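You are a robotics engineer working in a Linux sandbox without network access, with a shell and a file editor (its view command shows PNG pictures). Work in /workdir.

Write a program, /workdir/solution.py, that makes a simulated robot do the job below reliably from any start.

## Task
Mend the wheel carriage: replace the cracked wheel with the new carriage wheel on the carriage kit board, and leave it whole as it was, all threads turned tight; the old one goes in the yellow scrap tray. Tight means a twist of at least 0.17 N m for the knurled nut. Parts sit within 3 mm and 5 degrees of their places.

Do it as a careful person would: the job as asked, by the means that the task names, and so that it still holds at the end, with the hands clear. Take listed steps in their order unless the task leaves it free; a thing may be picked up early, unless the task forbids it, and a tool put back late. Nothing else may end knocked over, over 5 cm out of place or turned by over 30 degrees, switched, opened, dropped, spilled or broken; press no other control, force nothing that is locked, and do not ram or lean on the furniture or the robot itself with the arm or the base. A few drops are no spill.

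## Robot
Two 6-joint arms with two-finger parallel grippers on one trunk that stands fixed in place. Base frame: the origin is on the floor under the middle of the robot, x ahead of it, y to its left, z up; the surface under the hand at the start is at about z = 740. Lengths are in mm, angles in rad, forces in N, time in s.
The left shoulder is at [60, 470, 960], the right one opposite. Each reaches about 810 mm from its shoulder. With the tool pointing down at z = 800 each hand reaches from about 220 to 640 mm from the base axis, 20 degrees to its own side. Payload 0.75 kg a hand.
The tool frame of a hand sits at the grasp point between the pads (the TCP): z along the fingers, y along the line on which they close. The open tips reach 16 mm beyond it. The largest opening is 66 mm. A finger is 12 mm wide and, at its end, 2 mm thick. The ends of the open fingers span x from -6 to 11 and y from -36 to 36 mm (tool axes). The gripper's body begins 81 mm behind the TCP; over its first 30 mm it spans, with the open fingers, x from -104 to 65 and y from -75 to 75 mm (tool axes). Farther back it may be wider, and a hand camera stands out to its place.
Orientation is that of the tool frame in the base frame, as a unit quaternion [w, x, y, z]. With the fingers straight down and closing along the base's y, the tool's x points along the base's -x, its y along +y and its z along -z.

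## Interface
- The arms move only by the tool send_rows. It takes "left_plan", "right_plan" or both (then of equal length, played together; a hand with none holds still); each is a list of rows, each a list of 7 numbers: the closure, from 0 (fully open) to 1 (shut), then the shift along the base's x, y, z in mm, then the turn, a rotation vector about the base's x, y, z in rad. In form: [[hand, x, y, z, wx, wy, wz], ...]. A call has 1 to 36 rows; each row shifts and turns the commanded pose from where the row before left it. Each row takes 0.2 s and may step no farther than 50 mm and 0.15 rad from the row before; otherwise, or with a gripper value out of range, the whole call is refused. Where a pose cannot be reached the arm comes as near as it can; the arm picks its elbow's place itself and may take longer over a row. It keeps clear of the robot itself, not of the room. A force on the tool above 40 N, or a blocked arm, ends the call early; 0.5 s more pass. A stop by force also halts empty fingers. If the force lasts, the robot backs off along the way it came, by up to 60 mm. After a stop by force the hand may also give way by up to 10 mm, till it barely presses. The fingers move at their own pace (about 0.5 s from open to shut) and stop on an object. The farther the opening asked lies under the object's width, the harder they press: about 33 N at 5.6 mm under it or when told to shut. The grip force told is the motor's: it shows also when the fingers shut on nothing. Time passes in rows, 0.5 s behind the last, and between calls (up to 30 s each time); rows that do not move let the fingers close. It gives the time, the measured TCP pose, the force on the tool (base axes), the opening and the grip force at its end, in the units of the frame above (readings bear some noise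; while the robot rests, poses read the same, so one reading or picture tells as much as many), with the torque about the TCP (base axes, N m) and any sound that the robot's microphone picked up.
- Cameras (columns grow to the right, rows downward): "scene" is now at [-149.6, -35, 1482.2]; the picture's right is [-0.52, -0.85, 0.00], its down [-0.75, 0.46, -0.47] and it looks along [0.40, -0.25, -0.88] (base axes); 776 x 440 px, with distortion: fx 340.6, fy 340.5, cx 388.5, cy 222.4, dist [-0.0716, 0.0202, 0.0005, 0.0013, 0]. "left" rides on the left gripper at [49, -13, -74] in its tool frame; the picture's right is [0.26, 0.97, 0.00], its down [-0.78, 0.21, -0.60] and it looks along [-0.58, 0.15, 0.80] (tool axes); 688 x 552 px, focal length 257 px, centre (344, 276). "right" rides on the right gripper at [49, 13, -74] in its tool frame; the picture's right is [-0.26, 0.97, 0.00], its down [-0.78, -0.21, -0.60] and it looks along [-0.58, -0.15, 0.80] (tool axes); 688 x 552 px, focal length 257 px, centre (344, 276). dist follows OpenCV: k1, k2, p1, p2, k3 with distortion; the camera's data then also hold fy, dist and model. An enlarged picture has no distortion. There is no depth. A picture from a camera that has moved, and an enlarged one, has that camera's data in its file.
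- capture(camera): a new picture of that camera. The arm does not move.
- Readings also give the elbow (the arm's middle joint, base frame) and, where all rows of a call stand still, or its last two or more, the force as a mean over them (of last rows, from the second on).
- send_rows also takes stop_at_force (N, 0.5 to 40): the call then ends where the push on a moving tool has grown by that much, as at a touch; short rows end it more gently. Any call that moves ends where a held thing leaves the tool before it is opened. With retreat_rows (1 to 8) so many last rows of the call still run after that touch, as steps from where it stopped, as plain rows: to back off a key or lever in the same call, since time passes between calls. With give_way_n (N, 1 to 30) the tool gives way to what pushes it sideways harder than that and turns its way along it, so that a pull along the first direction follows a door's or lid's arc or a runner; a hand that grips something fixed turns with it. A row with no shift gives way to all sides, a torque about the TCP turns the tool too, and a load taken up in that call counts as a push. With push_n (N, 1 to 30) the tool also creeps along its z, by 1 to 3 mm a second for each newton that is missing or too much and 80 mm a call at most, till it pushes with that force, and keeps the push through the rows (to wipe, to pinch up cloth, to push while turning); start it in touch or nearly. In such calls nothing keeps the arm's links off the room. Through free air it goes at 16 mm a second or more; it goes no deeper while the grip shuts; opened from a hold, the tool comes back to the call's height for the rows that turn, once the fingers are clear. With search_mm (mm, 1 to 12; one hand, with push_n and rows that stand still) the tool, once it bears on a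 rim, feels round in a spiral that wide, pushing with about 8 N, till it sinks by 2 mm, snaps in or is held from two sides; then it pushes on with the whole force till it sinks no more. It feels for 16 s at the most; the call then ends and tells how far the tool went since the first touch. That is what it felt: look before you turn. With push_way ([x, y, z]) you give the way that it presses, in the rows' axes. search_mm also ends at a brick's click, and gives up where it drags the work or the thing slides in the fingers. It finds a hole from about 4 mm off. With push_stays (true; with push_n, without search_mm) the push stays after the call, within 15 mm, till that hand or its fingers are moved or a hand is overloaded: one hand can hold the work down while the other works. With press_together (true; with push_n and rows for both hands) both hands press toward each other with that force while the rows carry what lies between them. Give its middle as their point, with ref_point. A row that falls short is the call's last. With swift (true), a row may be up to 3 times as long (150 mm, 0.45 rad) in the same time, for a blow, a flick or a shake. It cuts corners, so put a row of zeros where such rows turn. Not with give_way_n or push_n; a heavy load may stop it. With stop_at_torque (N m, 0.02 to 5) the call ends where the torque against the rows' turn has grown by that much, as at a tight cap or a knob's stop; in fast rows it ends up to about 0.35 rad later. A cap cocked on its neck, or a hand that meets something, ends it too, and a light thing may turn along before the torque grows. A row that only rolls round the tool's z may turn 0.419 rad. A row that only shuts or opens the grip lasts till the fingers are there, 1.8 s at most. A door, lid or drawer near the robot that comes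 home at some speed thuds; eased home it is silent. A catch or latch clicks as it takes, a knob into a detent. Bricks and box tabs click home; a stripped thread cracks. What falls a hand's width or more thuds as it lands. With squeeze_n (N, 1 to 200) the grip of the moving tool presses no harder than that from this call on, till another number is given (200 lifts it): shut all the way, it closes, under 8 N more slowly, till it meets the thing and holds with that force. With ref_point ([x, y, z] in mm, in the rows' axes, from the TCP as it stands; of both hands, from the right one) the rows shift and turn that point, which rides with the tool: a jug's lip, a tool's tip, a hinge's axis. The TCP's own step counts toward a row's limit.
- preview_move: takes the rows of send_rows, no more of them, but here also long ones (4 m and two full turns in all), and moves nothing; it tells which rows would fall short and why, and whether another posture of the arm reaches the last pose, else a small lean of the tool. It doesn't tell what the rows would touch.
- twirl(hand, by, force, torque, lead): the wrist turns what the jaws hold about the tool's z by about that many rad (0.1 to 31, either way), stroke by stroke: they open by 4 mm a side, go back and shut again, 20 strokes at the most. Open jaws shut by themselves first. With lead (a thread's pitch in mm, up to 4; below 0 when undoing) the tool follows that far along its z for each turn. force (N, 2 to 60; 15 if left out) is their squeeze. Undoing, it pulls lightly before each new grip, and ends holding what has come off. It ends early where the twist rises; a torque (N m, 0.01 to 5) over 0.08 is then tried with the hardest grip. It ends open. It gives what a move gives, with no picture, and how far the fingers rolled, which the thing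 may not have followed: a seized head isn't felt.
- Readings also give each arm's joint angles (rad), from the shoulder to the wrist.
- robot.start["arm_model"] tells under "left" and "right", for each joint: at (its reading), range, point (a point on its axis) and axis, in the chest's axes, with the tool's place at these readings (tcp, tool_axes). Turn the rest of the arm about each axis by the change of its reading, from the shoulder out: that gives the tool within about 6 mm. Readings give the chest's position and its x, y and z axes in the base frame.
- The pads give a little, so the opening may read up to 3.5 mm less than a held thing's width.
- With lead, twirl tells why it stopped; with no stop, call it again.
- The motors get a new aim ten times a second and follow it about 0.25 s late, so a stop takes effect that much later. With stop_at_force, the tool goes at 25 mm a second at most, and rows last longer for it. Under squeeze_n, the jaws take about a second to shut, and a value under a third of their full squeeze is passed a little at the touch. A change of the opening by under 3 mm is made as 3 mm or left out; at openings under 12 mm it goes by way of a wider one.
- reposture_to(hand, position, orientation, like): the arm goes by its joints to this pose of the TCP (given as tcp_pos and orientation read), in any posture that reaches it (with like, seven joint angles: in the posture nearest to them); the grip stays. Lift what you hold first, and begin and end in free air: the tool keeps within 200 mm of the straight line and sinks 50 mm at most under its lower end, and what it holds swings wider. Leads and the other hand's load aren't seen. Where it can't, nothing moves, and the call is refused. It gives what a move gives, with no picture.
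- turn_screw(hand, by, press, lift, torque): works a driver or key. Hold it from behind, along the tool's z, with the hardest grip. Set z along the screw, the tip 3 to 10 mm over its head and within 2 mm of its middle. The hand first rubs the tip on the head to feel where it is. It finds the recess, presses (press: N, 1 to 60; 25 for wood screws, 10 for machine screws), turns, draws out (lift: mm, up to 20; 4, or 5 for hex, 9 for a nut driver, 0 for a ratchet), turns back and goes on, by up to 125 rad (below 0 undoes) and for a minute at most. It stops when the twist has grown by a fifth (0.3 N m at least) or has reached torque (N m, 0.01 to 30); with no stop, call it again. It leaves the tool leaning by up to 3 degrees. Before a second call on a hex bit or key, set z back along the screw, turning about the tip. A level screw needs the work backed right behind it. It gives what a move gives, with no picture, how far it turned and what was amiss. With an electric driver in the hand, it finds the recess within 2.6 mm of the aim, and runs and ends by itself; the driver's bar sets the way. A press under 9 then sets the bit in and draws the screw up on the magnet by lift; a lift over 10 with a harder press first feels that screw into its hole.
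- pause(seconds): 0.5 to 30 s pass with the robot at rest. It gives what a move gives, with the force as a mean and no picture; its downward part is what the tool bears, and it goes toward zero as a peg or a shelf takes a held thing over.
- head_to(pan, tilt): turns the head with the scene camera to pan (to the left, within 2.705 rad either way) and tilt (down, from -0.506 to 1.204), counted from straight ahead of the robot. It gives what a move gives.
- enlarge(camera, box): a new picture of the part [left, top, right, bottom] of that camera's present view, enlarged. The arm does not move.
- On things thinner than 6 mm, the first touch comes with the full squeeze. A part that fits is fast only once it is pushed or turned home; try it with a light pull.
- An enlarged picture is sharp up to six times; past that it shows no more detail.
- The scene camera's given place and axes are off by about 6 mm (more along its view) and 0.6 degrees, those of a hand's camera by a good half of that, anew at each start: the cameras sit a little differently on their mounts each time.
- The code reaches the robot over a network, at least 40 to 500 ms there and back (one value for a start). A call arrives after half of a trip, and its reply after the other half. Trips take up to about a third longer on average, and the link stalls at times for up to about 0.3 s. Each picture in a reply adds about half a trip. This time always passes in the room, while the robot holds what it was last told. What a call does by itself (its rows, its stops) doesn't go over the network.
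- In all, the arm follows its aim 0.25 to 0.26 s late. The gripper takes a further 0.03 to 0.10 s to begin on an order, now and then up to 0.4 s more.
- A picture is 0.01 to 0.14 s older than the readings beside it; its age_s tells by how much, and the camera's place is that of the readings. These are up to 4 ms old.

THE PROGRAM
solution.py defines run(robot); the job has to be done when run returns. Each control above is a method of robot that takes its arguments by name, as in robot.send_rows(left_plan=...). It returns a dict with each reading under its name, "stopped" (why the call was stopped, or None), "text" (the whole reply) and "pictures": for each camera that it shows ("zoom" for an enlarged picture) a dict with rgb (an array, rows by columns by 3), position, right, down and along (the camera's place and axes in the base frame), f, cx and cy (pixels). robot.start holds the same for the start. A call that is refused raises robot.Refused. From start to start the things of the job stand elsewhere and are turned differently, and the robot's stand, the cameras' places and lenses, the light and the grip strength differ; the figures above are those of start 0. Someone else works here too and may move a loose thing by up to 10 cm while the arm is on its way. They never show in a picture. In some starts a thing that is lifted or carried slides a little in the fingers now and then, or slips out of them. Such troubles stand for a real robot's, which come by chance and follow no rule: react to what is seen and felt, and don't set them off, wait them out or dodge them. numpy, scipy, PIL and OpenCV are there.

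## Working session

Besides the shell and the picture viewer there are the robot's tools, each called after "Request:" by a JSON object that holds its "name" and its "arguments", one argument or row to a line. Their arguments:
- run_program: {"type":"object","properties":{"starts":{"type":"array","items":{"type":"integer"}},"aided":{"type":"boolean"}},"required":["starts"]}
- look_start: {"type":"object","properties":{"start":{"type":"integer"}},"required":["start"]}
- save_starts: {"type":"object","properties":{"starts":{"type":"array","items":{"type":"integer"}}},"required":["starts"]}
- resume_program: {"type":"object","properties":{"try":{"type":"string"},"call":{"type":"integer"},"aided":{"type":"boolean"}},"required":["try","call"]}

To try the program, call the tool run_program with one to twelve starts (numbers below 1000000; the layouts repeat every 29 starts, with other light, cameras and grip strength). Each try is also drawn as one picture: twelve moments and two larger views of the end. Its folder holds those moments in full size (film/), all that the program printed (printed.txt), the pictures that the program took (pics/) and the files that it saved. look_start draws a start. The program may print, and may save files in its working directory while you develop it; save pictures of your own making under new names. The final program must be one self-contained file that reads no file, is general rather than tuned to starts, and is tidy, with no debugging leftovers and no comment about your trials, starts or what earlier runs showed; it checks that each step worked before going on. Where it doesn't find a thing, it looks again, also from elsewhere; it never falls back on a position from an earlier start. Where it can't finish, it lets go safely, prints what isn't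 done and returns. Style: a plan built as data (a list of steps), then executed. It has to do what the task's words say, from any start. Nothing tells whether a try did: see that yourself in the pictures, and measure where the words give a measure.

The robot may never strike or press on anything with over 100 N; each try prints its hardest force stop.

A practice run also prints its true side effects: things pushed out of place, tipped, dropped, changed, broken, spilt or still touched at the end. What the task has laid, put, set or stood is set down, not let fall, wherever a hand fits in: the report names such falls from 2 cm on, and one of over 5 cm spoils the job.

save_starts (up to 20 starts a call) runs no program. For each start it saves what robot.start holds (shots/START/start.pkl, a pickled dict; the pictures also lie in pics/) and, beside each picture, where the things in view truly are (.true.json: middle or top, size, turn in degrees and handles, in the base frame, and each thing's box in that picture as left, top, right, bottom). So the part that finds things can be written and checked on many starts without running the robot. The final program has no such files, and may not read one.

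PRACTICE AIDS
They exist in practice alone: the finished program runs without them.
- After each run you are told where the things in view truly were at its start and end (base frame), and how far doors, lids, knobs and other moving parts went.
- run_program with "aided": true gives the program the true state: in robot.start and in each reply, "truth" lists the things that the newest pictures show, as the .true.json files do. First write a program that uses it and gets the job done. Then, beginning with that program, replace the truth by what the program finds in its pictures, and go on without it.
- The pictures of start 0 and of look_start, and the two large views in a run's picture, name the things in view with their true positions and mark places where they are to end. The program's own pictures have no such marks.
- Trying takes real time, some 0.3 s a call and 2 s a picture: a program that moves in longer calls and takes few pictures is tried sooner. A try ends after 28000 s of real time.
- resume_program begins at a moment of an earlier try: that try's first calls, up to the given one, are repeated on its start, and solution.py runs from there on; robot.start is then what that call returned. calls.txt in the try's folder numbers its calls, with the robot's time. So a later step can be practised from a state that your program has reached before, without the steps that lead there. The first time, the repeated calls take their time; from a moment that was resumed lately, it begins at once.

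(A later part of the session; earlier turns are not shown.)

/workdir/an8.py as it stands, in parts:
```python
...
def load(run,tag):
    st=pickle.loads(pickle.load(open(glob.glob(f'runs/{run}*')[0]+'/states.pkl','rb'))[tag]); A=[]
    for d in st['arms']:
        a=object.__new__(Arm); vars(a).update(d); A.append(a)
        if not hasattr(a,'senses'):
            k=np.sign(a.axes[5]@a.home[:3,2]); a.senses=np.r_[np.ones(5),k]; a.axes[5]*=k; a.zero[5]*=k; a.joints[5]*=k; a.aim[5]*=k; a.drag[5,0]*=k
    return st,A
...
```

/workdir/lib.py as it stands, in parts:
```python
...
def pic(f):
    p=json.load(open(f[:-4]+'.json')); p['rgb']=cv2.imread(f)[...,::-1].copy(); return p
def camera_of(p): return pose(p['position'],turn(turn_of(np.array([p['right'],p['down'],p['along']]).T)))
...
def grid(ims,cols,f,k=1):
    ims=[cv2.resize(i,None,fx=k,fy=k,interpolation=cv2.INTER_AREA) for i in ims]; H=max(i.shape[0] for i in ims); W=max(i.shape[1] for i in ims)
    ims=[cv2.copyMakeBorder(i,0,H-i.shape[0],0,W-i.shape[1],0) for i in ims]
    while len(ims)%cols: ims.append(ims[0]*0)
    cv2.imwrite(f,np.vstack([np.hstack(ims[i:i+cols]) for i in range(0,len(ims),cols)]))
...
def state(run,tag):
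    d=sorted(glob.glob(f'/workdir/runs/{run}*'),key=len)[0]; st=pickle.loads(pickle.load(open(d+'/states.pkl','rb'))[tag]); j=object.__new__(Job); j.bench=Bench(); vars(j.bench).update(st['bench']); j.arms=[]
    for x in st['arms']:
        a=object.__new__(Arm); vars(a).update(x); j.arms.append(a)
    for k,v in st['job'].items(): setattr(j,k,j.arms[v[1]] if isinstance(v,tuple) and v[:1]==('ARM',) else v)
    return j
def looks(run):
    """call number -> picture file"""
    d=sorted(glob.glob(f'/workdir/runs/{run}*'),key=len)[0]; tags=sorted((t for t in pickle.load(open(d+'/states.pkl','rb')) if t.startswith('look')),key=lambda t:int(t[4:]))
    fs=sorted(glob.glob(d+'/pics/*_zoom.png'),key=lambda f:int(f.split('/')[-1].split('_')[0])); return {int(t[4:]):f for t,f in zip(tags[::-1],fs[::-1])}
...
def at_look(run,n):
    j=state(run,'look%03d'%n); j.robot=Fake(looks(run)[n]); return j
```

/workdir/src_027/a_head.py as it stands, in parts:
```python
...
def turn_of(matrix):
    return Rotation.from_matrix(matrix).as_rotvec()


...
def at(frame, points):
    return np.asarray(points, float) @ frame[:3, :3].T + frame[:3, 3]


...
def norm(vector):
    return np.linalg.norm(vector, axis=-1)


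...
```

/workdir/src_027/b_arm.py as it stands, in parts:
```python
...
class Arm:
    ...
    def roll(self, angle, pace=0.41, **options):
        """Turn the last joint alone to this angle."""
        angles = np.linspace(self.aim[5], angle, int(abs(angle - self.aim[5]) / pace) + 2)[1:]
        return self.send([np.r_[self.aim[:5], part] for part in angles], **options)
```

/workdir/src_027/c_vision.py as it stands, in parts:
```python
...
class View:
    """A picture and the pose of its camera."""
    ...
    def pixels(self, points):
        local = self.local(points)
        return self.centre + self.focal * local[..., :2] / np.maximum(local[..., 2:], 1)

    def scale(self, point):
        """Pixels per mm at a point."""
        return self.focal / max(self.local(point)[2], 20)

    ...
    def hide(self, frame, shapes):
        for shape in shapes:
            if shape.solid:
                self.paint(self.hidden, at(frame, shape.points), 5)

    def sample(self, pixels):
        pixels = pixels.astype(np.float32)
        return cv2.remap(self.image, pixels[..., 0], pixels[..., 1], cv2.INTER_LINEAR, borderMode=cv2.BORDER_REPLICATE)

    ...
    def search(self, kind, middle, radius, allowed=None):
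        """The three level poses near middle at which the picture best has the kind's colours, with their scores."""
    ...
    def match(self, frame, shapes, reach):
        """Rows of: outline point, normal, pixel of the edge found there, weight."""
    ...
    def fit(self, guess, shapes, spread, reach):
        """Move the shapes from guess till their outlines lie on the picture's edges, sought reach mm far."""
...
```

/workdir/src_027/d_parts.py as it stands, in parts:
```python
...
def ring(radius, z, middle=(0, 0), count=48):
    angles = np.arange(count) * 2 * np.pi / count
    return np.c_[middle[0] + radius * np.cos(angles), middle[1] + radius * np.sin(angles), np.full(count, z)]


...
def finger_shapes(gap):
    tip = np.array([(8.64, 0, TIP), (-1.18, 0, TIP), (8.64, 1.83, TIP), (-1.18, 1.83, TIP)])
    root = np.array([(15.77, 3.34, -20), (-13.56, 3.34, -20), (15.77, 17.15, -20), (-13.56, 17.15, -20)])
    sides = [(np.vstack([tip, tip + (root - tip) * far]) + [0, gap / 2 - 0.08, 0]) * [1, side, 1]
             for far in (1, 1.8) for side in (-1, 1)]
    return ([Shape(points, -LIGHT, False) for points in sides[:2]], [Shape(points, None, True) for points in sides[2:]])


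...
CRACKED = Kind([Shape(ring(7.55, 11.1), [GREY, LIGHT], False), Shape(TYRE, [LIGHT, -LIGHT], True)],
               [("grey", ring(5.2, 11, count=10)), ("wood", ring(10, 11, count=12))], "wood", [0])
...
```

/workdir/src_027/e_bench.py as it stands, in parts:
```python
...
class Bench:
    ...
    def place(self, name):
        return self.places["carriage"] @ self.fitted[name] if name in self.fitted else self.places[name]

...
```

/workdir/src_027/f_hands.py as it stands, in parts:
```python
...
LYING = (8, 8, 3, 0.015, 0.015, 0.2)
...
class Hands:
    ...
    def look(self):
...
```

```bash
cd /workdir; cat > sl.py <<'E'
# sl.py RUNNO.. : held things that shifted in the fingers between looks
from lib import *
import sys
for r in sys.argv[1:]:
  for d in sorted(glob.glob(f'runs/{r}_start*')):
    S=pickle.load(open(d+'/states.pkl','rb')); last=None; out=[]
    for t in sorted((t for t in S if t.startswith('look')),key=lambda t:int(t[4:])):
        j=pickle.loads(S[t])['job']; cur=(j['held'],j['grasp'],t)
        if last and cur[0] and cur[0]==last[0]:
            m=cur[1][:3,3]-last[1][:3,3]; a=np.degrees(turn_of(cur[1][:3,:3]@last[1][:3,:3].T))
            if norm(m)>2.6 or norm(a[:2])>3.5: out.append('%s %s %s %s'%(last[2][4:],cur[0],m.round(1),a.round()))
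        last=cur
    if out: print(d[5:],out)
E
python3 sl.py 025 027 | cut -c1-400; cat > t6.py <<'E'
from lib import *
for d in sorted(glob.glob('runs/02[57]_start*')):
    r=d[5:]; L=looks(r); n=min(L); p=pic(L[n]); v=View(p,camera_of(p)); b=state(r,'step2').bench; s=int(d.split('start')[1])
    ax=0 if b.board_half[0]<b.board_half[1] else 1
    pts=[at(b.board,np.roll([sg*(b.board_half[ax]+35),y],ax).tolist()+[-12]) for sg in(-1,1) for y in(-200,0,200)]
    c=v.sample(v.pixels(np.array(pts))[None])[0]; gi=lambda c:(c[...,1]-(c[...,0]+c[...,2])/2)/c[...,1]
    j=state(r,'step3'); k=[x for x in sorted(L) if x<pickle.loads(pickle.load(open(d+'/states.pkl','rb'))['step3'])['n']+1][-1]; j=at_look(r,k); w=j.look()
    m=w.sample(w.pixels(at(j.place('first nut'),ring(8,14,count=6)))[None])[0]
    print(r,gi(c).round(2),np.median(c,0).round(),'nut',gi(m).mean().round(2),m.mean(0).round())
E
python3 t6.py
```

```text
025_start1 ['228 cracked wheel [ 2.9  0.1 -7.9] [-0. -2.  1.]']
025_start13 ['224 cracked wheel [ 2.6 -0.6 -2.5] [-0. -1.  1.]', '310 cover [ 0.3 -0.4  4.8] [ 0.  1. -0.]']
027_start3 ['226 cracked wheel [ 5.4 -0.9 -4.7] [1. 1. 0.]', '385 first nut [-0.4  0.2  3.2] [-0.  0.  0.]']
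027_start4 ['230 cracked wheel [ 3.3 -0.9 -4.2] [ 0. -0.  0.]']
027_start5 ['242 cracked wheel [ 2.6 -0.3 -6.8] [0. 1. 1.]']
027_start6 ['248 cracked wheel [ 2.2 -1.2 -1.6] [-0. -0.  0.]']
027_start9 ['228 cracked wheel [ 4.  -0.8 -4.1] [ 0.  0. -0.]']
025_start1 [0.11 0.12 0.12 0.16 0.13 0.11] [133. 139. 113.] nut 0.02 [157. 146. 130.]
025_start13 [0.12 0.12 0.11 0.21 0.12 0.12] [133. 139. 111.] nut 0.03 [174. 163. 145.]
025_start16 [0.11 0.12 0.11 0.13 0.12 0.12] [130. 136. 110.] nut 0.03 [260. 246. 218.]
025_start17 [0.15 0.12 0.12 0.12 0.17 0.11] [129. 134.  98.] nut 0.02 [248. 236. 213.]
027_start2 [0.12 0.11 0.08 0.13 0.12 0.11] [131. 136. 110.] nut 0.02 [238. 225. 204.]
027_start3 [0.05 0.04 0.11 0.12 0.12 0.12] [137. 143. 116.] nut 0.02 [133. 124. 109.]
027_start4 [0.11 0.13 0.12 0.14 0.12 0.11] [134. 140. 114.] nut 0.03 [157. 148. 131.]
027_start5 [0.13 0.14 0.11 0.12 0.12 0.13] [134. 139. 111.] nut 0.02 [138. 128. 113.]
027_start6 [0.12 0.12 0.12 0.11 0.07 0.12] [138. 145. 117.] nut 0.03 [166. 156. 138.]
027_start7 [0.12 0.12 0.11 0.12 0.12 0.12] [138. 144. 115.] nut 0.03 [229. 215. 190.]
027_start8 [0.11 0.11 0.03 0.13 0.12 0.11] [135. 140. 112.] nut 0.02 [213. 203. 187.]
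027_start9 [0.12 0.13 0.11 0.02 0.01 0.05] [104. 106.  87.] nut 0.02 [144. 135. 119.]
```

```bash
cd /workdir; cat > t7.py <<'E'
from lib import *
ims=[]
def crop(v,fr,shapes,k=26):
    c=v.pixels(at(fr,[0,0,8])); s=v.scale(fr[:3,3])*k; M=np.array([[150/s,0,150-c[0]*150/s],[0,150/s,150-c[1]*150/s]])
    raw=cv2.warpAffine(np.clip(v.image[...,::-1],0,255).astype(np.uint8),M,(300,300),flags=cv2.INTER_CUBIC); m=v.match(fr,shapes,3); im=raw.copy()
    if len(m):
        uv=v.pixels(at(fr,m[:,:3])); r=((uv-m[:,5:7])*m[:,3:5]).sum(1)
        for u,e,w in zip(uv,r,m[:,7]): cv2.circle(im,tuple(np.round(M@[*u,1]).astype(int)),1,(0,255,0) if abs(e)<1.5 and w>.2 else (255,0,255),-1)
    return im
if __name__=='__main__':
  for r,n in [('025_start1',228),('027_start3',226),('027_start5',242),('027_start9',228),('027_start6',219)]:
    j=at_look(r,n); j.robot.say=lambda*a:0; v=j.look(); v.hidden[:]=0; v.hide(j.arm.tool,finger_shapes(j.arm.gap)[1]); ims.append(crop(v,j.place('cracked wheel'),CRACKED.shapes))
  for r,n in [('027_start6',231),('027_start6',238)]:
    j=at_look(r,n); j.robot.say=lambda*a:0; v=j.look(); g=v.search(CRACKED,j.place('cracked wheel')[:3,3],105)[0][1]; ims.append(crop(v,v.fit(g,CRACKED.shapes,LYING,6).frame,CRACKED.shapes))
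  for r in ['027_start9','027_start5','027_start3']:
    n=[int(l.split()[0]) for l in open(f'runs/{r}/dev.txt') if ' see cracked' in l and 'carriage' not in l]; L=[int(l.split()[0]) for l in open(f'runs/{r}/dev.txt') if 'pick cracked' in l]; n=[x for x in n if x>L[0]][0]
    j=at_look(r,n); j.robot.say=lambda*a:0; v=j.look(); f=v.fit(j.place('cracked wheel'),CRACKED.shapes,LYING,4); ims.append(crop(v,f.frame,CRACKED.shapes))
  grid(ims,5,'v/a.png')
E
python3 t7.py
```

```text
(no output)
```

View /workdir/v/a.png

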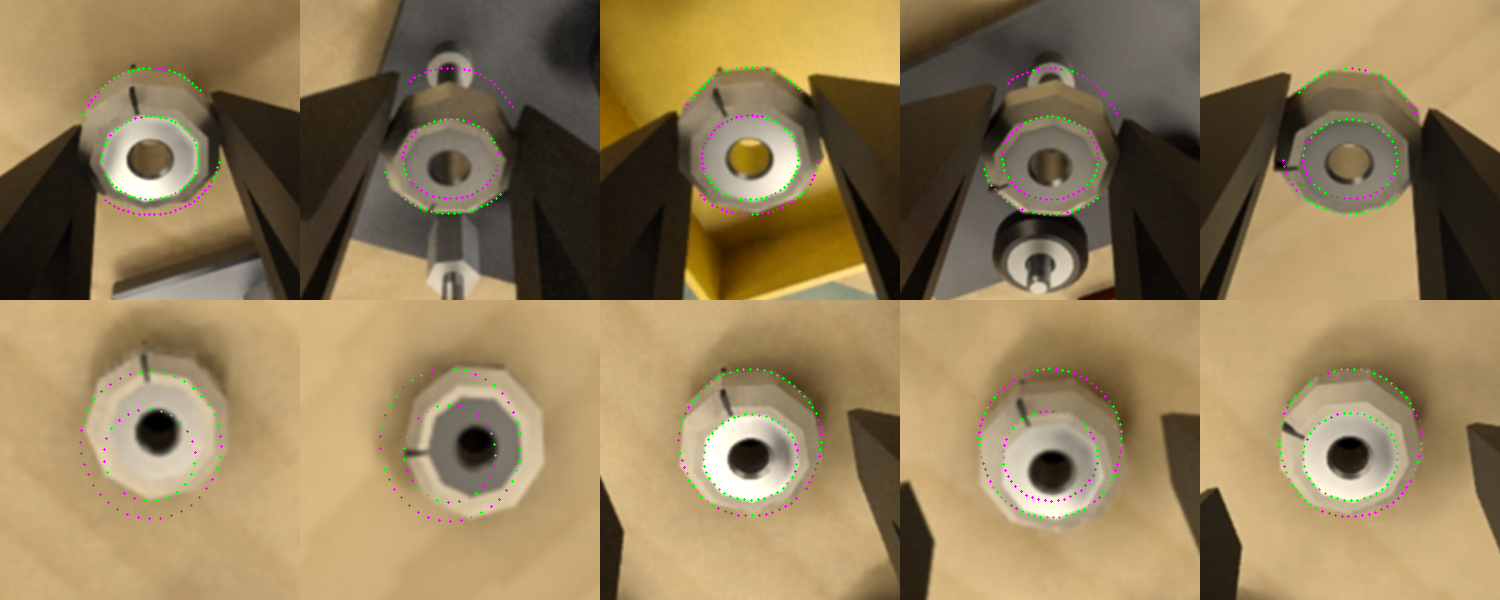

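```bash
cd /workdir && ls && wc -l src/*.py dev.py && cat src/a_head.py src/b_arm.py
```

```text
an1.py
an2.py
an3.py
an4.py
an5.py
an6.py
an7.py
an8.py
bundle.py
cal1.py
cal2.pkl
cal2.py
cal3.pkl
cal3.py
cal4.py
dev.py
dev2.py
devlib.py
e1.py
e10.py
e2.py
e3.py
e30.py
e31.py
e4.py
e5.py
e6.py
e7.py
e8.py
e9.py
ed.py
hs.py
jl.py
kin.py
lg.py
lib.py
mk.py
mont.py
pics
runs
sh.sh
shots
sl.py
sm.sh
sol_027.py
solution.py
src
src_021
src_027
start0
t1.py
t2.py
t3.py
t4.py
t5.py
t6.py
t7.py
tab.py
tt.py
v
vis.py
   67 src/a_head.py
  183 src/b_arm.py
  200 src/c_vision.py
   77 src/d_parts.py
   80 src/e_bench.py
  356 src/f_hands.py
  244 src/g_job.py
   56 dev.py
 1263 total
"""Mend the wheel carriage: undo its nuts, lift the cover, swap the cracked wheel, close it again.

Lengths are in mm, angles in rad, poses are 4 x 4 matrices in the base frame.
"""
from collections import namedtuple

import cv2
import numpy as np
from scipy.spatial.transform import Rotation


class Trouble(Exception):
    """A step did not work out."""


# ---------------------------------------------------------------- poses

def turn(vector):
    return Rotation.from_rotvec(vector).as_matrix()


def turn_of(matrix):
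    return Rotation.from_matrix(matrix).as_rotvec()


def pose(place=(0, 0, 0), axes=np.eye(3)):
    matrix = np.eye(4)
    matrix[:3, :3], matrix[:3, 3] = axes, place
    return matrix


def level(place, yaw=0.0):
    return pose(place, turn([0, 0, yaw]))


def inverse(frame):
    return pose(-frame[:3, :3].T @ frame[:3, 3], frame[:3, :3].T)


def at(frame, points):
    return np.asarray(points, float) @ frame[:3, :3].T + frame[:3, 3]


def raised(frame, height):
    return pose((0, 0, height)) @ frame


def yaw_of(frame):
    return np.arctan2(frame[1, 0], frame[0, 0])


def tilt_of(frame):
    return np.arccos(min(1.0, abs(frame[2, 2])))


def wrap(angle):
    return (angle + np.pi) % (2 * np.pi) - np.pi


def norm(vector):
    return np.linalg.norm(vector, axis=-1)


def pointing_down(place, yaw):
    """Tool pose with the fingers straight down and the camera's side toward yaw."""
    return pose(place, turn([0, 0, yaw]) @ np.diag([1.0, -1.0, -1.0]))


# ---------------------------------------------------------------- arms

JOINTS = [0, 1, 3, 4, 5, 6]
FRICTION = np.array([5.5, 13.5, 8.0, 2.0, 2.0, 4.0]) * 1e-3
STIFFNESS = np.array([200.0, 220.0, 220.0, 80.0, 80.0, 16.0])
AIM_NOISE = np.array([1.2, 2.5, 4.5, 1.5, 2.5, 2.5]) * 1e-3
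FULL_GAP, TIP, WRIST = 66.0, 15.4, 200.0
EASY_REACH, FULL_REACH = 555.0, 590.0


class Arm:
    """One arm, steered by its joints so that their sag and friction can be allowed for."""

    def __init__(self, robot, side):
        self.robot, self.side = robot, side
        start = robot.start
        model = start["arm_model"][side]
        chest = pose(start["chest position"], np.array(start["chest axes"]).T)
        self.home = chest @ pose(model["tcp"], turn(turn_of(np.array(model["tool_axes"]).T)))
        axes = (np.array(model["axis"]) @ chest[:3, :3].T)[JOINTS]
        self.senses = np.r_[np.ones(5), np.sign(axes[5] @ self.home[:3, 2])]
        self.axes = axes * (self.senses / norm(axes))[:, None]
        self.zero = np.array(model["at"])[JOINTS] * self.senses
        self.pivots = at(chest, model["point"])[JOINTS]
        self.shoulder = self.pivots[1]
        self.skew, self.shift = np.eye(3), np.zeros(3)
        self.opening, self.held_gap, self.mount, self.calibrated = FULL_GAP, None, None, False
        self.read(start)
        self.aim, self.adrift = self.joints.copy(), True
        self.drag = np.c_[np.zeros(6), FRICTION]
        self.doubt = np.array([np.diag([4 * f * f, 0.03 * f * f]) for f in FRICTION])

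    def forward(self, joints):
        frame, axes, pivots = np.eye(4), [], []
        for axis, pivot, angle in zip(self.axes, self.pivots, joints - self.zero):
            axes.append(frame[:3, :3] @ axis)
            pivots.append(at(frame, pivot))
            spin = turn(axis * angle)
            frame = frame @ pose(pivot - spin @ pivot, spin)
        tool = frame @ self.home
        return tool, np.vstack([np.cross(axes, tool[:3, 3] - pivots).T, np.transpose(axes)])

    def solve(self, goal, seed):
        joints = seed.copy()
        for _ in range(60):
            tool, jacobian = self.forward(joints)
            miss = np.r_[goal[:3, 3] - tool[:3, 3], turn_of(goal[:3, :3] @ tool[:3, :3].T)]
            if norm(miss[:3]) < 1e-3 and norm(miss[3:]) < 1e-5:
                return joints
            step = np.linalg.solve(jacobian, miss)
            joints += step * min(1.0, 0.3 / np.abs(step).max())
        raise Trouble(f"the {self.side} arm does not reach {goal[:3, 3].round()}")

    def read(self, reply):
        value = lambda name: np.array(reply[f"{self.side}_{name}"], float)
        axes = Rotation.from_quat(np.roll(value("orientation"), -1)).as_matrix()
        self.told = pose(value("tcp_pos"), axes)
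        self.joints = self.solve(self.told, value("joint angles")[JOINTS] * self.senses)
        self.gap = float(value("finger_gap"))
        self.force, self.torque = value("wrist_force"), value("torque")

    @property
    def tool(self):
        """The true pose of the tool, as far as the hand's camera has shown it."""
        return pose(self.told[:3, 3] + self.shift, self.skew @ self.told[:3, :3])

    def span(self, place):
        """How far out from the shoulder a place lies."""
        return norm((place - self.shoulder)[..., :2])

    def yaw_for(self, place, roll=0.0):
        """The tool's yaw over a place with the last joint at this angle."""
        return np.arctan2(*(self.shoulder - place)[1::-1]) - roll

    def stance(self, place, yaw):
        """Tool pose with the finger tips at place: upright, or leaning where the arm is too short for that."""
        lean = np.arcsin(np.clip((self.span(place) - FULL_REACH) / (WRIST + TIP), 0, 0.65))
        axes = turn(np.cross(place - self.shoulder, [0, 0, lean / self.span(place)])) @ pointing_down(place, yaw)[:3, :3]
        return pose(place - TIP * axes[:, 2], axes)

    def joints_for(self, goal):
        told = pose(goal[:3, 3] - self.shift, self.skew.T @ goal[:3, :3])
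        joints = self.solve(told, self.joints)
        joints[5] = wrap(joints[5])
        return joints

    def send(self, aims, **options):
        """Play joint aims, one a row."""
        for first in range(0, len(aims), 36):
            rows, last = [], self.forward(self.aim)[0]
            for self.aim in aims[first:first + 36]:
                frame = self.forward(self.aim)[0]
                shift, spin = frame[:3, 3] - last[:3, 3], turn_of(frame[:3, :3] @ last[:3, :3].T)
                rows.append([float(x) for x in (1 - self.opening / FULL_GAP, *shift, *spin)])
                last = frame
            reply = self.robot.send_rows(**{self.side + "_plan": rows}, **options)
            self.read(reply)
            if reply["stopped"]:
                self.aim, self.adrift = self.joints + self.drag[:, 0], True
            if self.held_gap and abs(self.gap - self.held_gap) > 3:
                self.held_gap = None
                raise Trouble("what the fingers held has slipped")
            if reply["stopped"] and "stop_at_torque" not in options:
                raise Trouble(f"the {self.side} arm was stopped: {reply['stopped']}")
        return reply

    def reposture(self, goal):
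        """Go to goal by the robot's own means, which also makes the commanded pose known exactly."""
        joints = self.joints_for(goal)
        told = self.forward(joints)[0]
        orientation = np.roll(Rotation.from_matrix(told[:3, :3]).as_quat(), 1)
        like = np.insert(joints * self.senses, 2, 0)
        self.read(self.robot.reposture_to(hand=self.side, position=told[:3, 3].tolist(),
                                          orientation=orientation.tolist(), like=like.tolist()))
        self.aim, self.adrift = joints, False

    def follow(self, path, free=True):
        """Follow joint values, each aim led by its joint's friction, and come to rest unstrained."""
        sag, friction = self.drag.T
        ways = np.sign(np.diff(path, axis=0)) * (np.ptp(path, axis=0) > 0.5 * AIM_NOISE)
        aims = path[1:] + sag + ways * friction
        self.send([path[0] + sag + 0.7 * ways[0] * friction, *aims, aims[-1], aims[-1], path[-1] + sag])
        if free and not self.adrift:
            self.learn(path, ways[-1], aims[-1])

    def learn(self, path, ways, edge):
        """Update each joint's sag and friction from where it stopped."""
        travel = np.abs(path[-1] - path[0])
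        for j, way in enumerate(ways):
            self.doubt[j] += np.diag([1.0, 0.02]) * FRICTION[j] ** 2 * (0.002 + (2 * travel[1:3].max()) ** 2)
            if way:
                seen = np.array([1.0, way])
                gain = self.doubt[j] @ seen / (seen @ self.doubt[j] @ seen + AIM_NOISE[j] ** 2)
                self.drag[j] += gain * (edge[j] - self.joints[j] - seen @ self.drag[j])
                self.doubt[j] -= np.outer(gain, seen @ self.doubt[j])
        self.drag[:, 1] = np.clip(self.drag[:, 1], 0.5 * FRICTION, 1.6 * FRICTION)

    def glide(self, goal, pace=25.0, free=True):
        """Go straight to goal, at most pace mm a row."""
        end = self.joints_for(goal)
        here, there = self.told[:3, 3], self.forward(end)[0][:3, 3]
        count = int(max(norm(there - here) / pace, np.abs(end - self.joints).max() / 0.09)) + 1
        path = []
        for part in np.linspace(0, 1, count + 1):
            joints = self.joints + part * (end - self.joints)
            path.append(self.solve(pose(here + part * (there - here), self.forward(joints)[0][:3, :3]), joints))
        self.follow(np.array(path), free)

    def nudge(self, shift, spin=0.0, free=True):
        """Make a small move with the shoulder and the wrist alone; they stop most exactly."""
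        jacobian = self.forward(self.joints)[1]
        step, used = np.zeros(6), [1, 3, 4, 5]
        step[used] = np.linalg.solve(jacobian[[0, 1, 2, 5]][:, used], [*shift, spin])
        self.follow(self.joints + np.linspace(0, 1, int(norm(shift) / 3) + 2)[:, None] * step, free)

    def reach(self, goal, within=1.0, pace=25.0):
        """Go to goal and correct till the tool is within so many mm of it sideways."""
        self.glide(goal, pace)
        for _ in range(5):
            miss = goal[:3, 3] - self.tool[:3, 3]
            if norm(miss * [1, 1, 0.7]) < within:
                break
            if norm(miss[:2]) > 2.5:
                self.glide(goal, pace)
            else:
                self.nudge(miss, wrap(yaw_of(goal) - yaw_of(self.tool)))

    def press(self, newtons):
        """Bear down with this force on what the tool touches."""
        sag, friction = self.drag.T
        strain = self.forward(self.joints)[1][2] * -newtons / 1000 / STIFFNESS
        strain[1] += np.sign(strain[1]) * friction[1]
        self.send([self.joints + sag + 0.5 * strain, self.joints + sag + strain])

    def grip(self, opening):
        self.opening, self.held_gap = opening, None
        self.send([self.aim])

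    def roll(self, angle, pace=0.41, **options):
        """Turn the last joint alone to this angle."""
        angles = np.linspace(self.aim[5], angle, int(abs(angle - self.aim[5]) / pace) + 2)[1:]
        return self.send([np.r_[self.aim[:5], part] for part in angles], **options)
```

```bash
cd /workdir && cat src/c_vision.py src/d_parts.py src/e_bench.py
```

```text
# ---------------------------------------------------------------- seeing

WOOD = np.array([200.0, 170.0, 120.0], np.float32)
RED, GREY, YELLOW, LIGHT = np.array([[1, -1, 0], [-1, 0, 1], [0.5, 0.5, -1], [0.33, 0.33, 0.33]], np.float32)
DARK = np.array([-1, 0, 0.45], np.float32)

Shape = namedtuple("Shape", "points contrast solid")
Shape.__doc__ = "A convex body: its corners, the colour it has more of than its ground, and whether it hides others."
Kind = namedtuple("Kind", "shapes colours ground yaws")
Sighting = namedtuple("Sighting", "frame score edges spread")


def ramp(value, zero, one):
    return np.clip((value - zero) / (one - zero), 0, 1)


def square(middle, cells, cell):
    steps = np.arange(-cells, cells + 1) * cell
    return np.stack(np.meshgrid(steps, steps, [0], indexing="ij"), -1)[:, :, 0] + middle


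def colour_classes(image):
    """How well each pixel of a picture balanced on the board's wood fits each colour, from 0 to 1."""
    r, g, b = np.moveaxis(image / WOOD + 0.02, -1, 0)
    red = ramp((r - g) / (r + g), 0.07, 0.17)
    yellow = ramp((g - b) / (g + b), 0.14, 0.3) * (1 - red)
    dark = ramp(r + g, 0.85, 0.6) * (1 - red) * (1 - yellow)
    grey = ramp((r - b) / (r + b), -0.04, -0.11)
    wood = 1 - np.max([red, yellow, dark, grey], axis=0)
    return {"red": red, "yellow": yellow, "dark": dark, "grey": grey, "wood": wood,
            "not wood": 1 - wood, "not yellow": 1 - yellow, "not grey": 1 - grey}


class View:
    """A picture and the pose of its camera."""

    def __init__(self, picture, frame):
        rgb = cv2.GaussianBlur(np.asarray(picture["rgb"], np.float32)[..., :3], (0, 0), 0.8)
        r, g, b = np.moveaxis(rgb[::4, ::4], -1, 0)
        woody = (r > 90) & (g < 1.02 * r) & (g > 0.7 * r) & (b < 0.9 * g) & (b > 0.5 * g)
        self.image = rgb * WOOD / (np.median(rgb[::4, ::4][woody], axis=0) if woody.mean() > 0.02 else WOOD)
        self.focal, self.centre = picture["f"], np.array([picture["cx"], picture["cy"]]) - 0.5
        self.frame = frame
        self.hidden = np.zeros(rgb.shape[:2], np.uint8)

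    def local(self, points):
        return at(inverse(self.frame), points)

    def pixels(self, points):
        local = self.local(points)
        return self.centre + self.focal * local[..., :2] / np.maximum(local[..., 2:], 1)

    def scale(self, point):
        """Pixels per mm at a point."""
        return self.focal / max(self.local(point)[2], 20)

    def hull(self, points):
        pixels = self.pixels(points)
        order = cv2.convexHull(pixels.astype(np.float32), returnPoints=False)[:, 0]
        return order, pixels[order]

    def paint(self, mask, points, margin):
        outline = [np.clip(self.hull(points)[1], -2e4, 2e4).round().astype(np.int32)]
        cv2.fillPoly(mask, outline, 1)
        cv2.polylines(mask, outline, True, 1, max(1, int(2 * margin)))

    def hide(self, frame, shapes):
        for shape in shapes:
            if shape.solid:
                self.paint(self.hidden, at(frame, shape.points), 5)

    def sample(self, pixels):
        pixels = pixels.astype(np.float32)
        return cv2.remap(self.image, pixels[..., 0], pixels[..., 1], cv2.INTER_LINEAR, borderMode=cv2.BORDER_REPLICATE)

    def shows(self, pixels, mask):
        pixels = pixels.astype(np.float32)
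        return cv2.remap(mask, pixels[..., 0], pixels[..., 1], cv2.INTER_NEAREST, borderValue=1) == 0

    def plan(self, middle, cells, cell):
        """Colour classes on a level square round middle, indexed [x, y], and where they are in sight."""
        pixels = self.pixels(square(middle, cells, cell))
        return colour_classes(self.sample(pixels)), self.shows(pixels, self.hidden)

    def wooden_rectangle(self, middle):
        """The pose and half sizes of the largest stretch of wood at the level of middle."""
        classes, shown = self.plan(middle, 150, 3.0)
        wood = cv2.morphologyEx(((classes["wood"] > 0.5) & shown).astype(np.uint8), cv2.MORPH_OPEN, np.ones((5, 5)))
        count, labels, sizes, _ = cv2.connectedComponentsWithStats(wood, connectivity=4)
        if count < 2:
            raise Trouble("the board is not in sight")
        points = square(middle, 150, 3.0)[labels == 1 + np.argmax(sizes[1:, cv2.CC_STAT_AREA])]
        centre, size, angle = cv2.minAreaRect(points[:, :2].astype(np.float32))
        return level([*centre, middle[2]], np.radians(angle)), np.array(size) / 2

    def halo(self, frame, points, margin):
        """Points in the plane of a convex body's foot that are seen just outside it, in its own frame."""
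        local, eye = np.array(points), at(inverse(frame), self.frame[:3, 3])
        shadow = eye[:2] + (local[:, :2] - eye[:2]) * eye[2] / (eye[2] - local[:, 2:])
        corners = cv2.convexHull((shadow[:, None] + ring(margin, 0, count=8)[:, :2]).reshape(-1, 2).astype(np.float32))
        corners = np.vstack([corners[:, 0], corners[0]])
        run = np.r_[0, np.cumsum(norm(np.diff(corners, axis=0)))]
        marks = np.linspace(0, run[-1], 24, endpoint=False)
        return np.c_[np.interp(marks, run, corners[:, 0]), np.interp(marks, run, corners[:, 1]), 0 * marks]

    def search(self, kind, middle, radius, allowed=None):
        """The three level poses near middle at which the picture best has the kind's colours, with their scores."""
        body = np.vstack([shape.points for shape in kind.shapes])
        cell = 1.5 if len(kind.yaws) == 1 else 3.0
        stencils = [[*kind.colours, (kind.ground, self.halo(level(middle, yaw), body, 2.5 * cell))]
                    for yaw in kind.yaws]
        cells = int(radius / cell)
        border = int(max(norm(stencil[-1][1]).max() for stencil in stencils) / cell) + 2
        layers, size = {}, 2 * cells + 1
        for colour, points in stencils[0]:
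            for z in set(points[:, 2]):
                classes, shown = self.plan(middle + np.array([0, 0, z]), cells + border, cell)
                layers[colour, z] = cv2.blur(np.where(shown, classes[colour], np.float32(0.4)), (2, 2))
        scores = np.ones((len(stencils), size, size), np.float32)
        for score, stencil, yaw in zip(scores, stencils, kind.yaws):
            for colour, points in stencil:
                offsets = (at(level((0, 0, 0), yaw), points)[:, :2] / cell + 0.5).round().astype(int) + border
                score *= sum(layers[colour, z][i:i + size, j:j + size]
                             for (i, j), z in zip(offsets, points[:, 2])) / len(points)
        places = square(middle, cells, cell)
        best = scores.max(axis=0) * (allowed(places) if allowed else 1)
        found = []
        for _ in range(3):
            i, j = np.unravel_index(np.argmax(cv2.blur(best, (3, 3)) + best), best.shape)
            found.append((float(best[i, j]), level(places[i, j], kind.yaws[np.argmax(scores[:, i, j])])))
            best[norm(places - places[i, j]) < 0.5 * border * cell] = 0
        return found

    def outline(self, frame, points):
        """Evenly spaced points of a convex body's outline, and their outward normals in the picture."""
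        order, corners = self.hull(at(frame, points))
        sides = np.roll(corners, -1, axis=0) - corners
        lengths = norm(sides) + 1e-9
        ends = np.cumsum(lengths)
        marks = np.arange(2, ends[-1], max(4, ends[-1] / 400))
        side = np.searchsorted(ends, marks)
        part = 1 - (ends[side] - marks) / lengths[side]
        spots = points[order][side] + part[:, None] * (points[np.roll(order, -1)] - points[order])[side]
        normals = (sides[:, ::-1] * [1, -1] / lengths[:, None])[side]
        return spots, normals * np.sign(((corners[side] - corners.mean(axis=0)) * normals).sum(axis=1))[:, None]

    def edges(self, pixels, normals, contrast, reach):
        """Offsets along the normals to the nearest clear edge, and its strength."""
        steps = np.arange(-reach - 2, reach + 2.01, 0.5)
        lines = pixels[:, None] + steps[:, None] * normals[:, None]
        across = (normals[:, ::-1] * [-1, 1])[:, None]
        profile = sum(self.sample(lines + k * across) for k in (-1.5, 0, 1.5)) / 3
        slope = (profile[:, :-6] - profile[:, 6:]) @ np.atleast_2d(contrast).T
        slope, steps = slope.max(axis=-1), steps[3:-3]
        peak = np.argmax((slope * np.exp(-0.5 * (steps / reach) ** 2))[:, 1:-1], axis=1) + 1
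        before, top, after = (slope[np.arange(len(peak)), peak + k] for k in (-1, 0, 1))
        between = np.clip(0.5 * (before - after) / np.minimum(before - 2 * top + after, -1e-6), -1, 1)
        return steps[peak] + 0.5 * between, top

    def match(self, frame, shapes, reach):
        """Rows of: outline point, normal, pixel of the edge found there, weight."""
        mask, rows = self.hidden.copy(), [np.zeros((0, 8))]
        for shape in shapes:
            if shape.contrast is not None:
                spots, normals = self.outline(frame, shape.points)
                pixels = self.pixels(at(frame, spots))
                shown = self.shows(pixels[None], mask)[0] if len(pixels) else []
                if np.any(shown):
                    offsets, strength = self.edges(pixels[shown], normals[shown], shape.contrast, reach)
                    weight = ramp(strength, 0, max(0.6 * np.percentile(strength, 70), 14)) ** 2 * (strength > 6)
                    rows.append(np.c_[spots[shown], normals[shown],
                                      pixels[shown] + offsets[:, None] * normals[shown], weight])
            if shape.solid:
                self.paint(mask, at(frame, shape.points), 3 + reach / 3)
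        return np.vstack(rows)

    def fit(self, guess, shapes, spread, reach):
        """Move the shapes from guess till their outlines lie on the picture's edges, sought reach mm far."""
        frame, prior, scale = guess, np.diag(1 / np.square(spread)), self.scale(guess[:3, 3])
        for span in np.geomspace(max(reach * scale, 3.5), 3, 5):
            rows = self.match(frame, shapes, span)
            if len(rows) < 12:
                return Sighting(guess, 0.0, 0, np.array(spread))
            spots, normals, targets, weight = rows[:, :3], rows[:, 3:5], rows[:, 5:7], rows[:, 7]
            for narrowing in np.linspace(1.2, 0.5, 5):
                local = self.local(at(frame, spots))
                miss = ((self.pixels(at(frame, spots)) - targets) * normals).sum(axis=1)
                trust = weight * ramp((miss / max(1.8, span * narrowing)) ** 2, 1, 0) ** 2 / (4 + span ** 2 / 2)
                pull = np.c_[normals, -(normals * local[:, :2]).sum(axis=1) / local[:, 2]] * self.focal / local[:, 2:]
                pull = pull @ self.frame[:3, :3].T @ frame[:3, :3]
                jacobian, moved = np.c_[pull, np.cross(spots, pull)], inverse(guess) @ frame
                information = jacobian.T * trust @ jacobian + prior
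                step = np.linalg.solve(information, -jacobian.T * trust @ miss
                                       - prior @ np.r_[moved[:3, 3], turn_of(moved[:3, :3])])
                frame = frame @ pose(step[:3], turn(step[3:]))
        miss = ((self.pixels(at(frame, spots)) - targets) * normals).sum(axis=1)
        good = (np.abs(miss) < max(1.5, 0.35 * scale)) & (weight > 0.2)
        return Sighting(frame, good.mean(), good.sum(), np.sqrt(np.diag(np.linalg.inv(information))))


# ---------------------------------------------------------------- the parts, each measured from its foot

BOARD, TABLE = 752.0, 740.0
STUDS = [(-48.0, 0.0), (48.0, 0.0)]
PINS = [(0.0, -19.0), (-20.0, 18.0), (20.0, 18.0)]
WHEEL_SEAT, COVER_SEAT, NUT_SEAT, PIN_TOP, STUD_TOP, PEG_SEAT = 15.0, 27.0, 33.0, 33.5, 48.0, 8.0
TRAY_FLOOR = 4.0
MOUNTS = {"left": pose([48.6, -12.9, -74.3], turn([-0.5438, -0.4185, 1.2639])),
          "right": pose([48.6, 12.9, -74.3], turn([-0.4487, -0.5821, 1.7596]))}


def slab(x, y, *heights):
    return np.array([(i * x, j * y, z) for z in heights for i in (-1, 1) for j in (-1, 1)], float)


def ring(radius, z, middle=(0, 0), count=48):
    angles = np.arange(count) * 2 * np.pi / count
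    return np.c_[middle[0] + radius * np.cos(angles), middle[1] + radius * np.sin(angles), np.full(count, z)]


def fence(x, y, z):
    """Points along the sides of a rectangle."""
    return np.array([(i * x, j * y, z) for i in np.linspace(-1, 1, 7) for j in np.linspace(-1, 1, 5)
                     if max(abs(i), abs(j)) == 1], float)


def placed(shapes, x, y, z):
    return [shape._replace(points=shape.points + [x, y, z]) for shape in shapes]


def finger_shapes(gap):
    tip = np.array([(8.64, 0, TIP), (-1.18, 0, TIP), (8.64, 1.83, TIP), (-1.18, 1.83, TIP)])
    root = np.array([(15.77, 3.34, -20), (-13.56, 3.34, -20), (15.77, 17.15, -20), (-13.56, 17.15, -20)])
    sides = [(np.vstack([tip, tip + (root - tip) * far]) + [0, gap / 2 - 0.08, 0]) * [1, side, 1]
             for far in (1, 1.8) for side in (-1, 1)]
    return ([Shape(points, -LIGHT, False) for points in sides[:2]], [Shape(points, None, True) for points in sides[2:]])


HALF_TURN, WHOLE_TURN = np.arange(0, np.pi, 0.1), np.arange(0, 2 * np.pi, 0.1)
NUT = Kind([Shape(ring(3.3, 14, count=24), -LIGHT, False), Shape(ring(12.2, 14), GREY, False),
                   Shape(np.vstack([ring(12.5, 0), ring(12.5, 14)]), None, True)],
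           [("grey", np.vstack([ring(7, 14, count=6), ring(10, 14, count=12)]))], "wood", [0])
COVER = Kind([Shape(slab(14, 7, 6, 20.5), None, True),
                       *(Shape(ring(2.96, 6, pin, 24), -RED, False) for pin in PINS),
                       Shape(slab(60, 26, 0, 6), RED, True)],
             [("red", np.vstack([slab(28, 20, 6), slab(8, 22, 6), slab(38, 21, 6), slab(56, 22, 6), slab(27, 5, 6)]))],
             "wood", HALF_TURN)
PLATE = Kind([Shape(slab(61.8, 33.76, 2.7, 7.44), [DARK, GREY], True)], [("not wood", fence(58, 30, 7))],
             "wood", HALF_TURN)
TYRE = np.vstack([ring(10.7, 0), ring(11.9, 5.5), ring(10.7, 11)])
WHEEL = Kind([Shape(ring(8.07, 10.7), LIGHT, False), Shape(TYRE, -LIGHT, True)],
             [("grey", ring(5.5, 11, count=10)), ("dark", ring(10.8, 7, count=12))], "wood", [0])
CRACKED = Kind([Shape(ring(7.55, 11.1), [GREY, LIGHT], False), Shape(TYRE, [LIGHT, -LIGHT], True)],
               [("grey", ring(5.2, 11, count=10)), ("wood", ring(10, 11, count=12))], "wood", [0])
IN_TRAY = Kind(CRACKED.shapes, CRACKED.colours[:1], "not grey", [0])
POSTS = [Shape(np.vstack([ring(3, z, middle, 12) for z in (COVER_SEAT, top)]), None, True)
         for middles, top in ((STUDS, STUD_TOP), (PINS, PIN_TOP)) for middle in middles]
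SPACERS = [shape for stud in STUDS for shape in (
    Shape(ring(7.1, COVER_SEAT, stud, 6), LIGHT, False),
    Shape(np.vstack([ring(7.5, z, stud, 12) for z in (7, COVER_SEAT)]), None, True))]
TRAY = Kind([Shape(slab(45, 40, 0, 26), YELLOW, True)],
            [("yellow", np.vstack([fence(41, 36, 26), fence(25, 20, 26)]))], "not yellow", HALF_TURN)



Part = namedtuple("Part", "kind half height width tips post")
Part.__doc__ = """Half its length and breadth, its height, the width that the fingers close on, how high over
its foot their tips grip it, and how high the post that it goes on stands over the board."""
PARTS = {"first nut": Part(NUT, (12, 12), 14, 24, 3.5, STUD_TOP),
         "second nut": Part(NUT, (12, 12), 14, 24, 3.5, STUD_TOP),
         "cover": Part(COVER, (60, 26), 21, 14, 9, STUD_TOP),
         "cracked wheel": Part(CRACKED, (12, 12), 11, 24, 2, PIN_TOP),
         "new wheel": Part(WHEEL, (12, 12), 22, 24, 2, PIN_TOP),
         "carriage": Part(PLATE, (62, 34), 48, 14, 36, 0),
         "tray": Part(TRAY, (45, 40), 26, 0, 0, 0)}
NUTS = ("first nut", "second nut")


# ---------------------------------------------------------------- where things are

def footprint(name):
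    length, breadth = PARTS[name].half
    return np.array([(i * length, j * breadth, 0) for i in np.linspace(-1, 1, 7) for j in np.linspace(-1, 1, 5)])


def oblong(name):
    return PARTS[name].half[0] > PARTS[name].half[1]


class Bench:
    """The board, the poses of the things lying on it, and those of the parts on the carriage in its frame."""

    def __init__(self):
        self.board, self.board_half, self.places = None, None, {}
        self.seats = {"first nut": (*STUDS[0], NUT_SEAT), "second nut": (*STUDS[1], NUT_SEAT),
                      "cover": (0, 0, COVER_SEAT),
                      "cracked wheel": (*PINS[0], WHEEL_SEAT), "new wheel": (*PINS[0], WHEEL_SEAT)}
        self.fitted = {name: pose(seat) for name, seat in self.seats.items() if name != "new wheel"}

    def place(self, name):
        return self.places["carriage"] @ self.fitted[name] if name in self.fitted else self.places[name]

    def kind(self, name, blank=None):
        """How a thing looks at present; the blank part of the carriage only hides what is behind it."""
        if name != "carriage":
            return PARTS[name].kind

        def shapes_of(*parts):
            return [shape._replace(contrast=None) if part == blank else shape for part in parts if part in self.fitted
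                    for shape in placed(PARTS[part].kind.shapes, *self.fitted[part][:3, 3])]

        if "cover" in self.fitted:
            return Kind(shapes_of(*NUTS, "cover") + PLATE.shapes,
                        [("red", COVER.colours[0][1] + [0, 0, COVER_SEAT]), *PLATE.colours], "wood", HALF_TURN)
        sound = [WHEEL.shapes[0], Shape(TYRE, None, True)]
        wheels = [shape for pin in PINS if pin != self.seats["new wheel"][:2]
                  for shape in placed(sound, *pin, WHEEL_SEAT)]
        return Kind(POSTS + SPACERS + wheels + shapes_of("cracked wheel", "new wheel") + PLATE.shapes,
                    PLATE.colours, "wood", HALF_TURN)

    def gap(self, name, points):
        """How far points lie from a thing, seen from above; below zero within it."""
        beyond = np.abs(at(inverse(self.places[name]), points)[..., :2]) - PARTS[name].half
        return norm(np.maximum(beyond, 0)) + np.minimum(beyond.max(axis=-1), 0)

    def inset(self, points):
        """How far inside the board's rim points lie."""
        return (self.board_half - np.abs(at(inverse(self.board), points)[..., :2])).min(axis=-1)

    def apart(self, name, points):
        """Whether points are clear of the other things, so that this one could lie there."""
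        others = [other for other in self.places if other != name and {name, other} != {"cracked wheel", "tray"}]
        return np.all([self.inset(points) > 8] + [self.gap(other, points) > 6 for other in others], axis=0)

    def ground(self, name, point):
        """The height at which a thing would lie at a point."""
        if name == "cracked wheel" and self.gap("tray", point) < 0:
            return BOARD + TRAY_FLOOR
        return BOARD if self.inset(point) > -5 else TABLE

    def tallest(self, points, without):
        return max([PARTS[name].height for name in self.places
                    if name != without and self.gap(name, points).min() < 18], default=0)

    def free_spot(self, name, near, arms, reach, handles=((0, 0, 0),), turns=(0,)):
        """The cost and pose of the best spot on the board near a pose, where these arms reach the thing's handles."""
        spots, choices = square([*near[:2, 3], BOARD], 45, 6.0).reshape(-1, 1, 3), []
        for angle in turns:
            turned = level((0, 0, 0), yaw_of(near) + angle)
            outline, room = spots + at(turned, footprint(name)), 22 if oblong(name) else 32
            lacks = [room - self.gap(other, outline) for other in self.places if other != name]
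            lacks += [22 - self.inset(outline)] + [arm.span(spots + at(turned, handles)) - reach for arm in arms]
            cost = sum(np.maximum(lack.max(axis=1) + 3, 3) ** 2 - 9 for lack in lacks)
            cost += norm(spots[:, 0, :2] - near[:2, 3]) + 30 * abs(angle)
            choices.append((cost.min(), pose(spots[np.argmin(cost), 0]) @ turned))
        return min(choices, key=lambda choice: choice[0])
```

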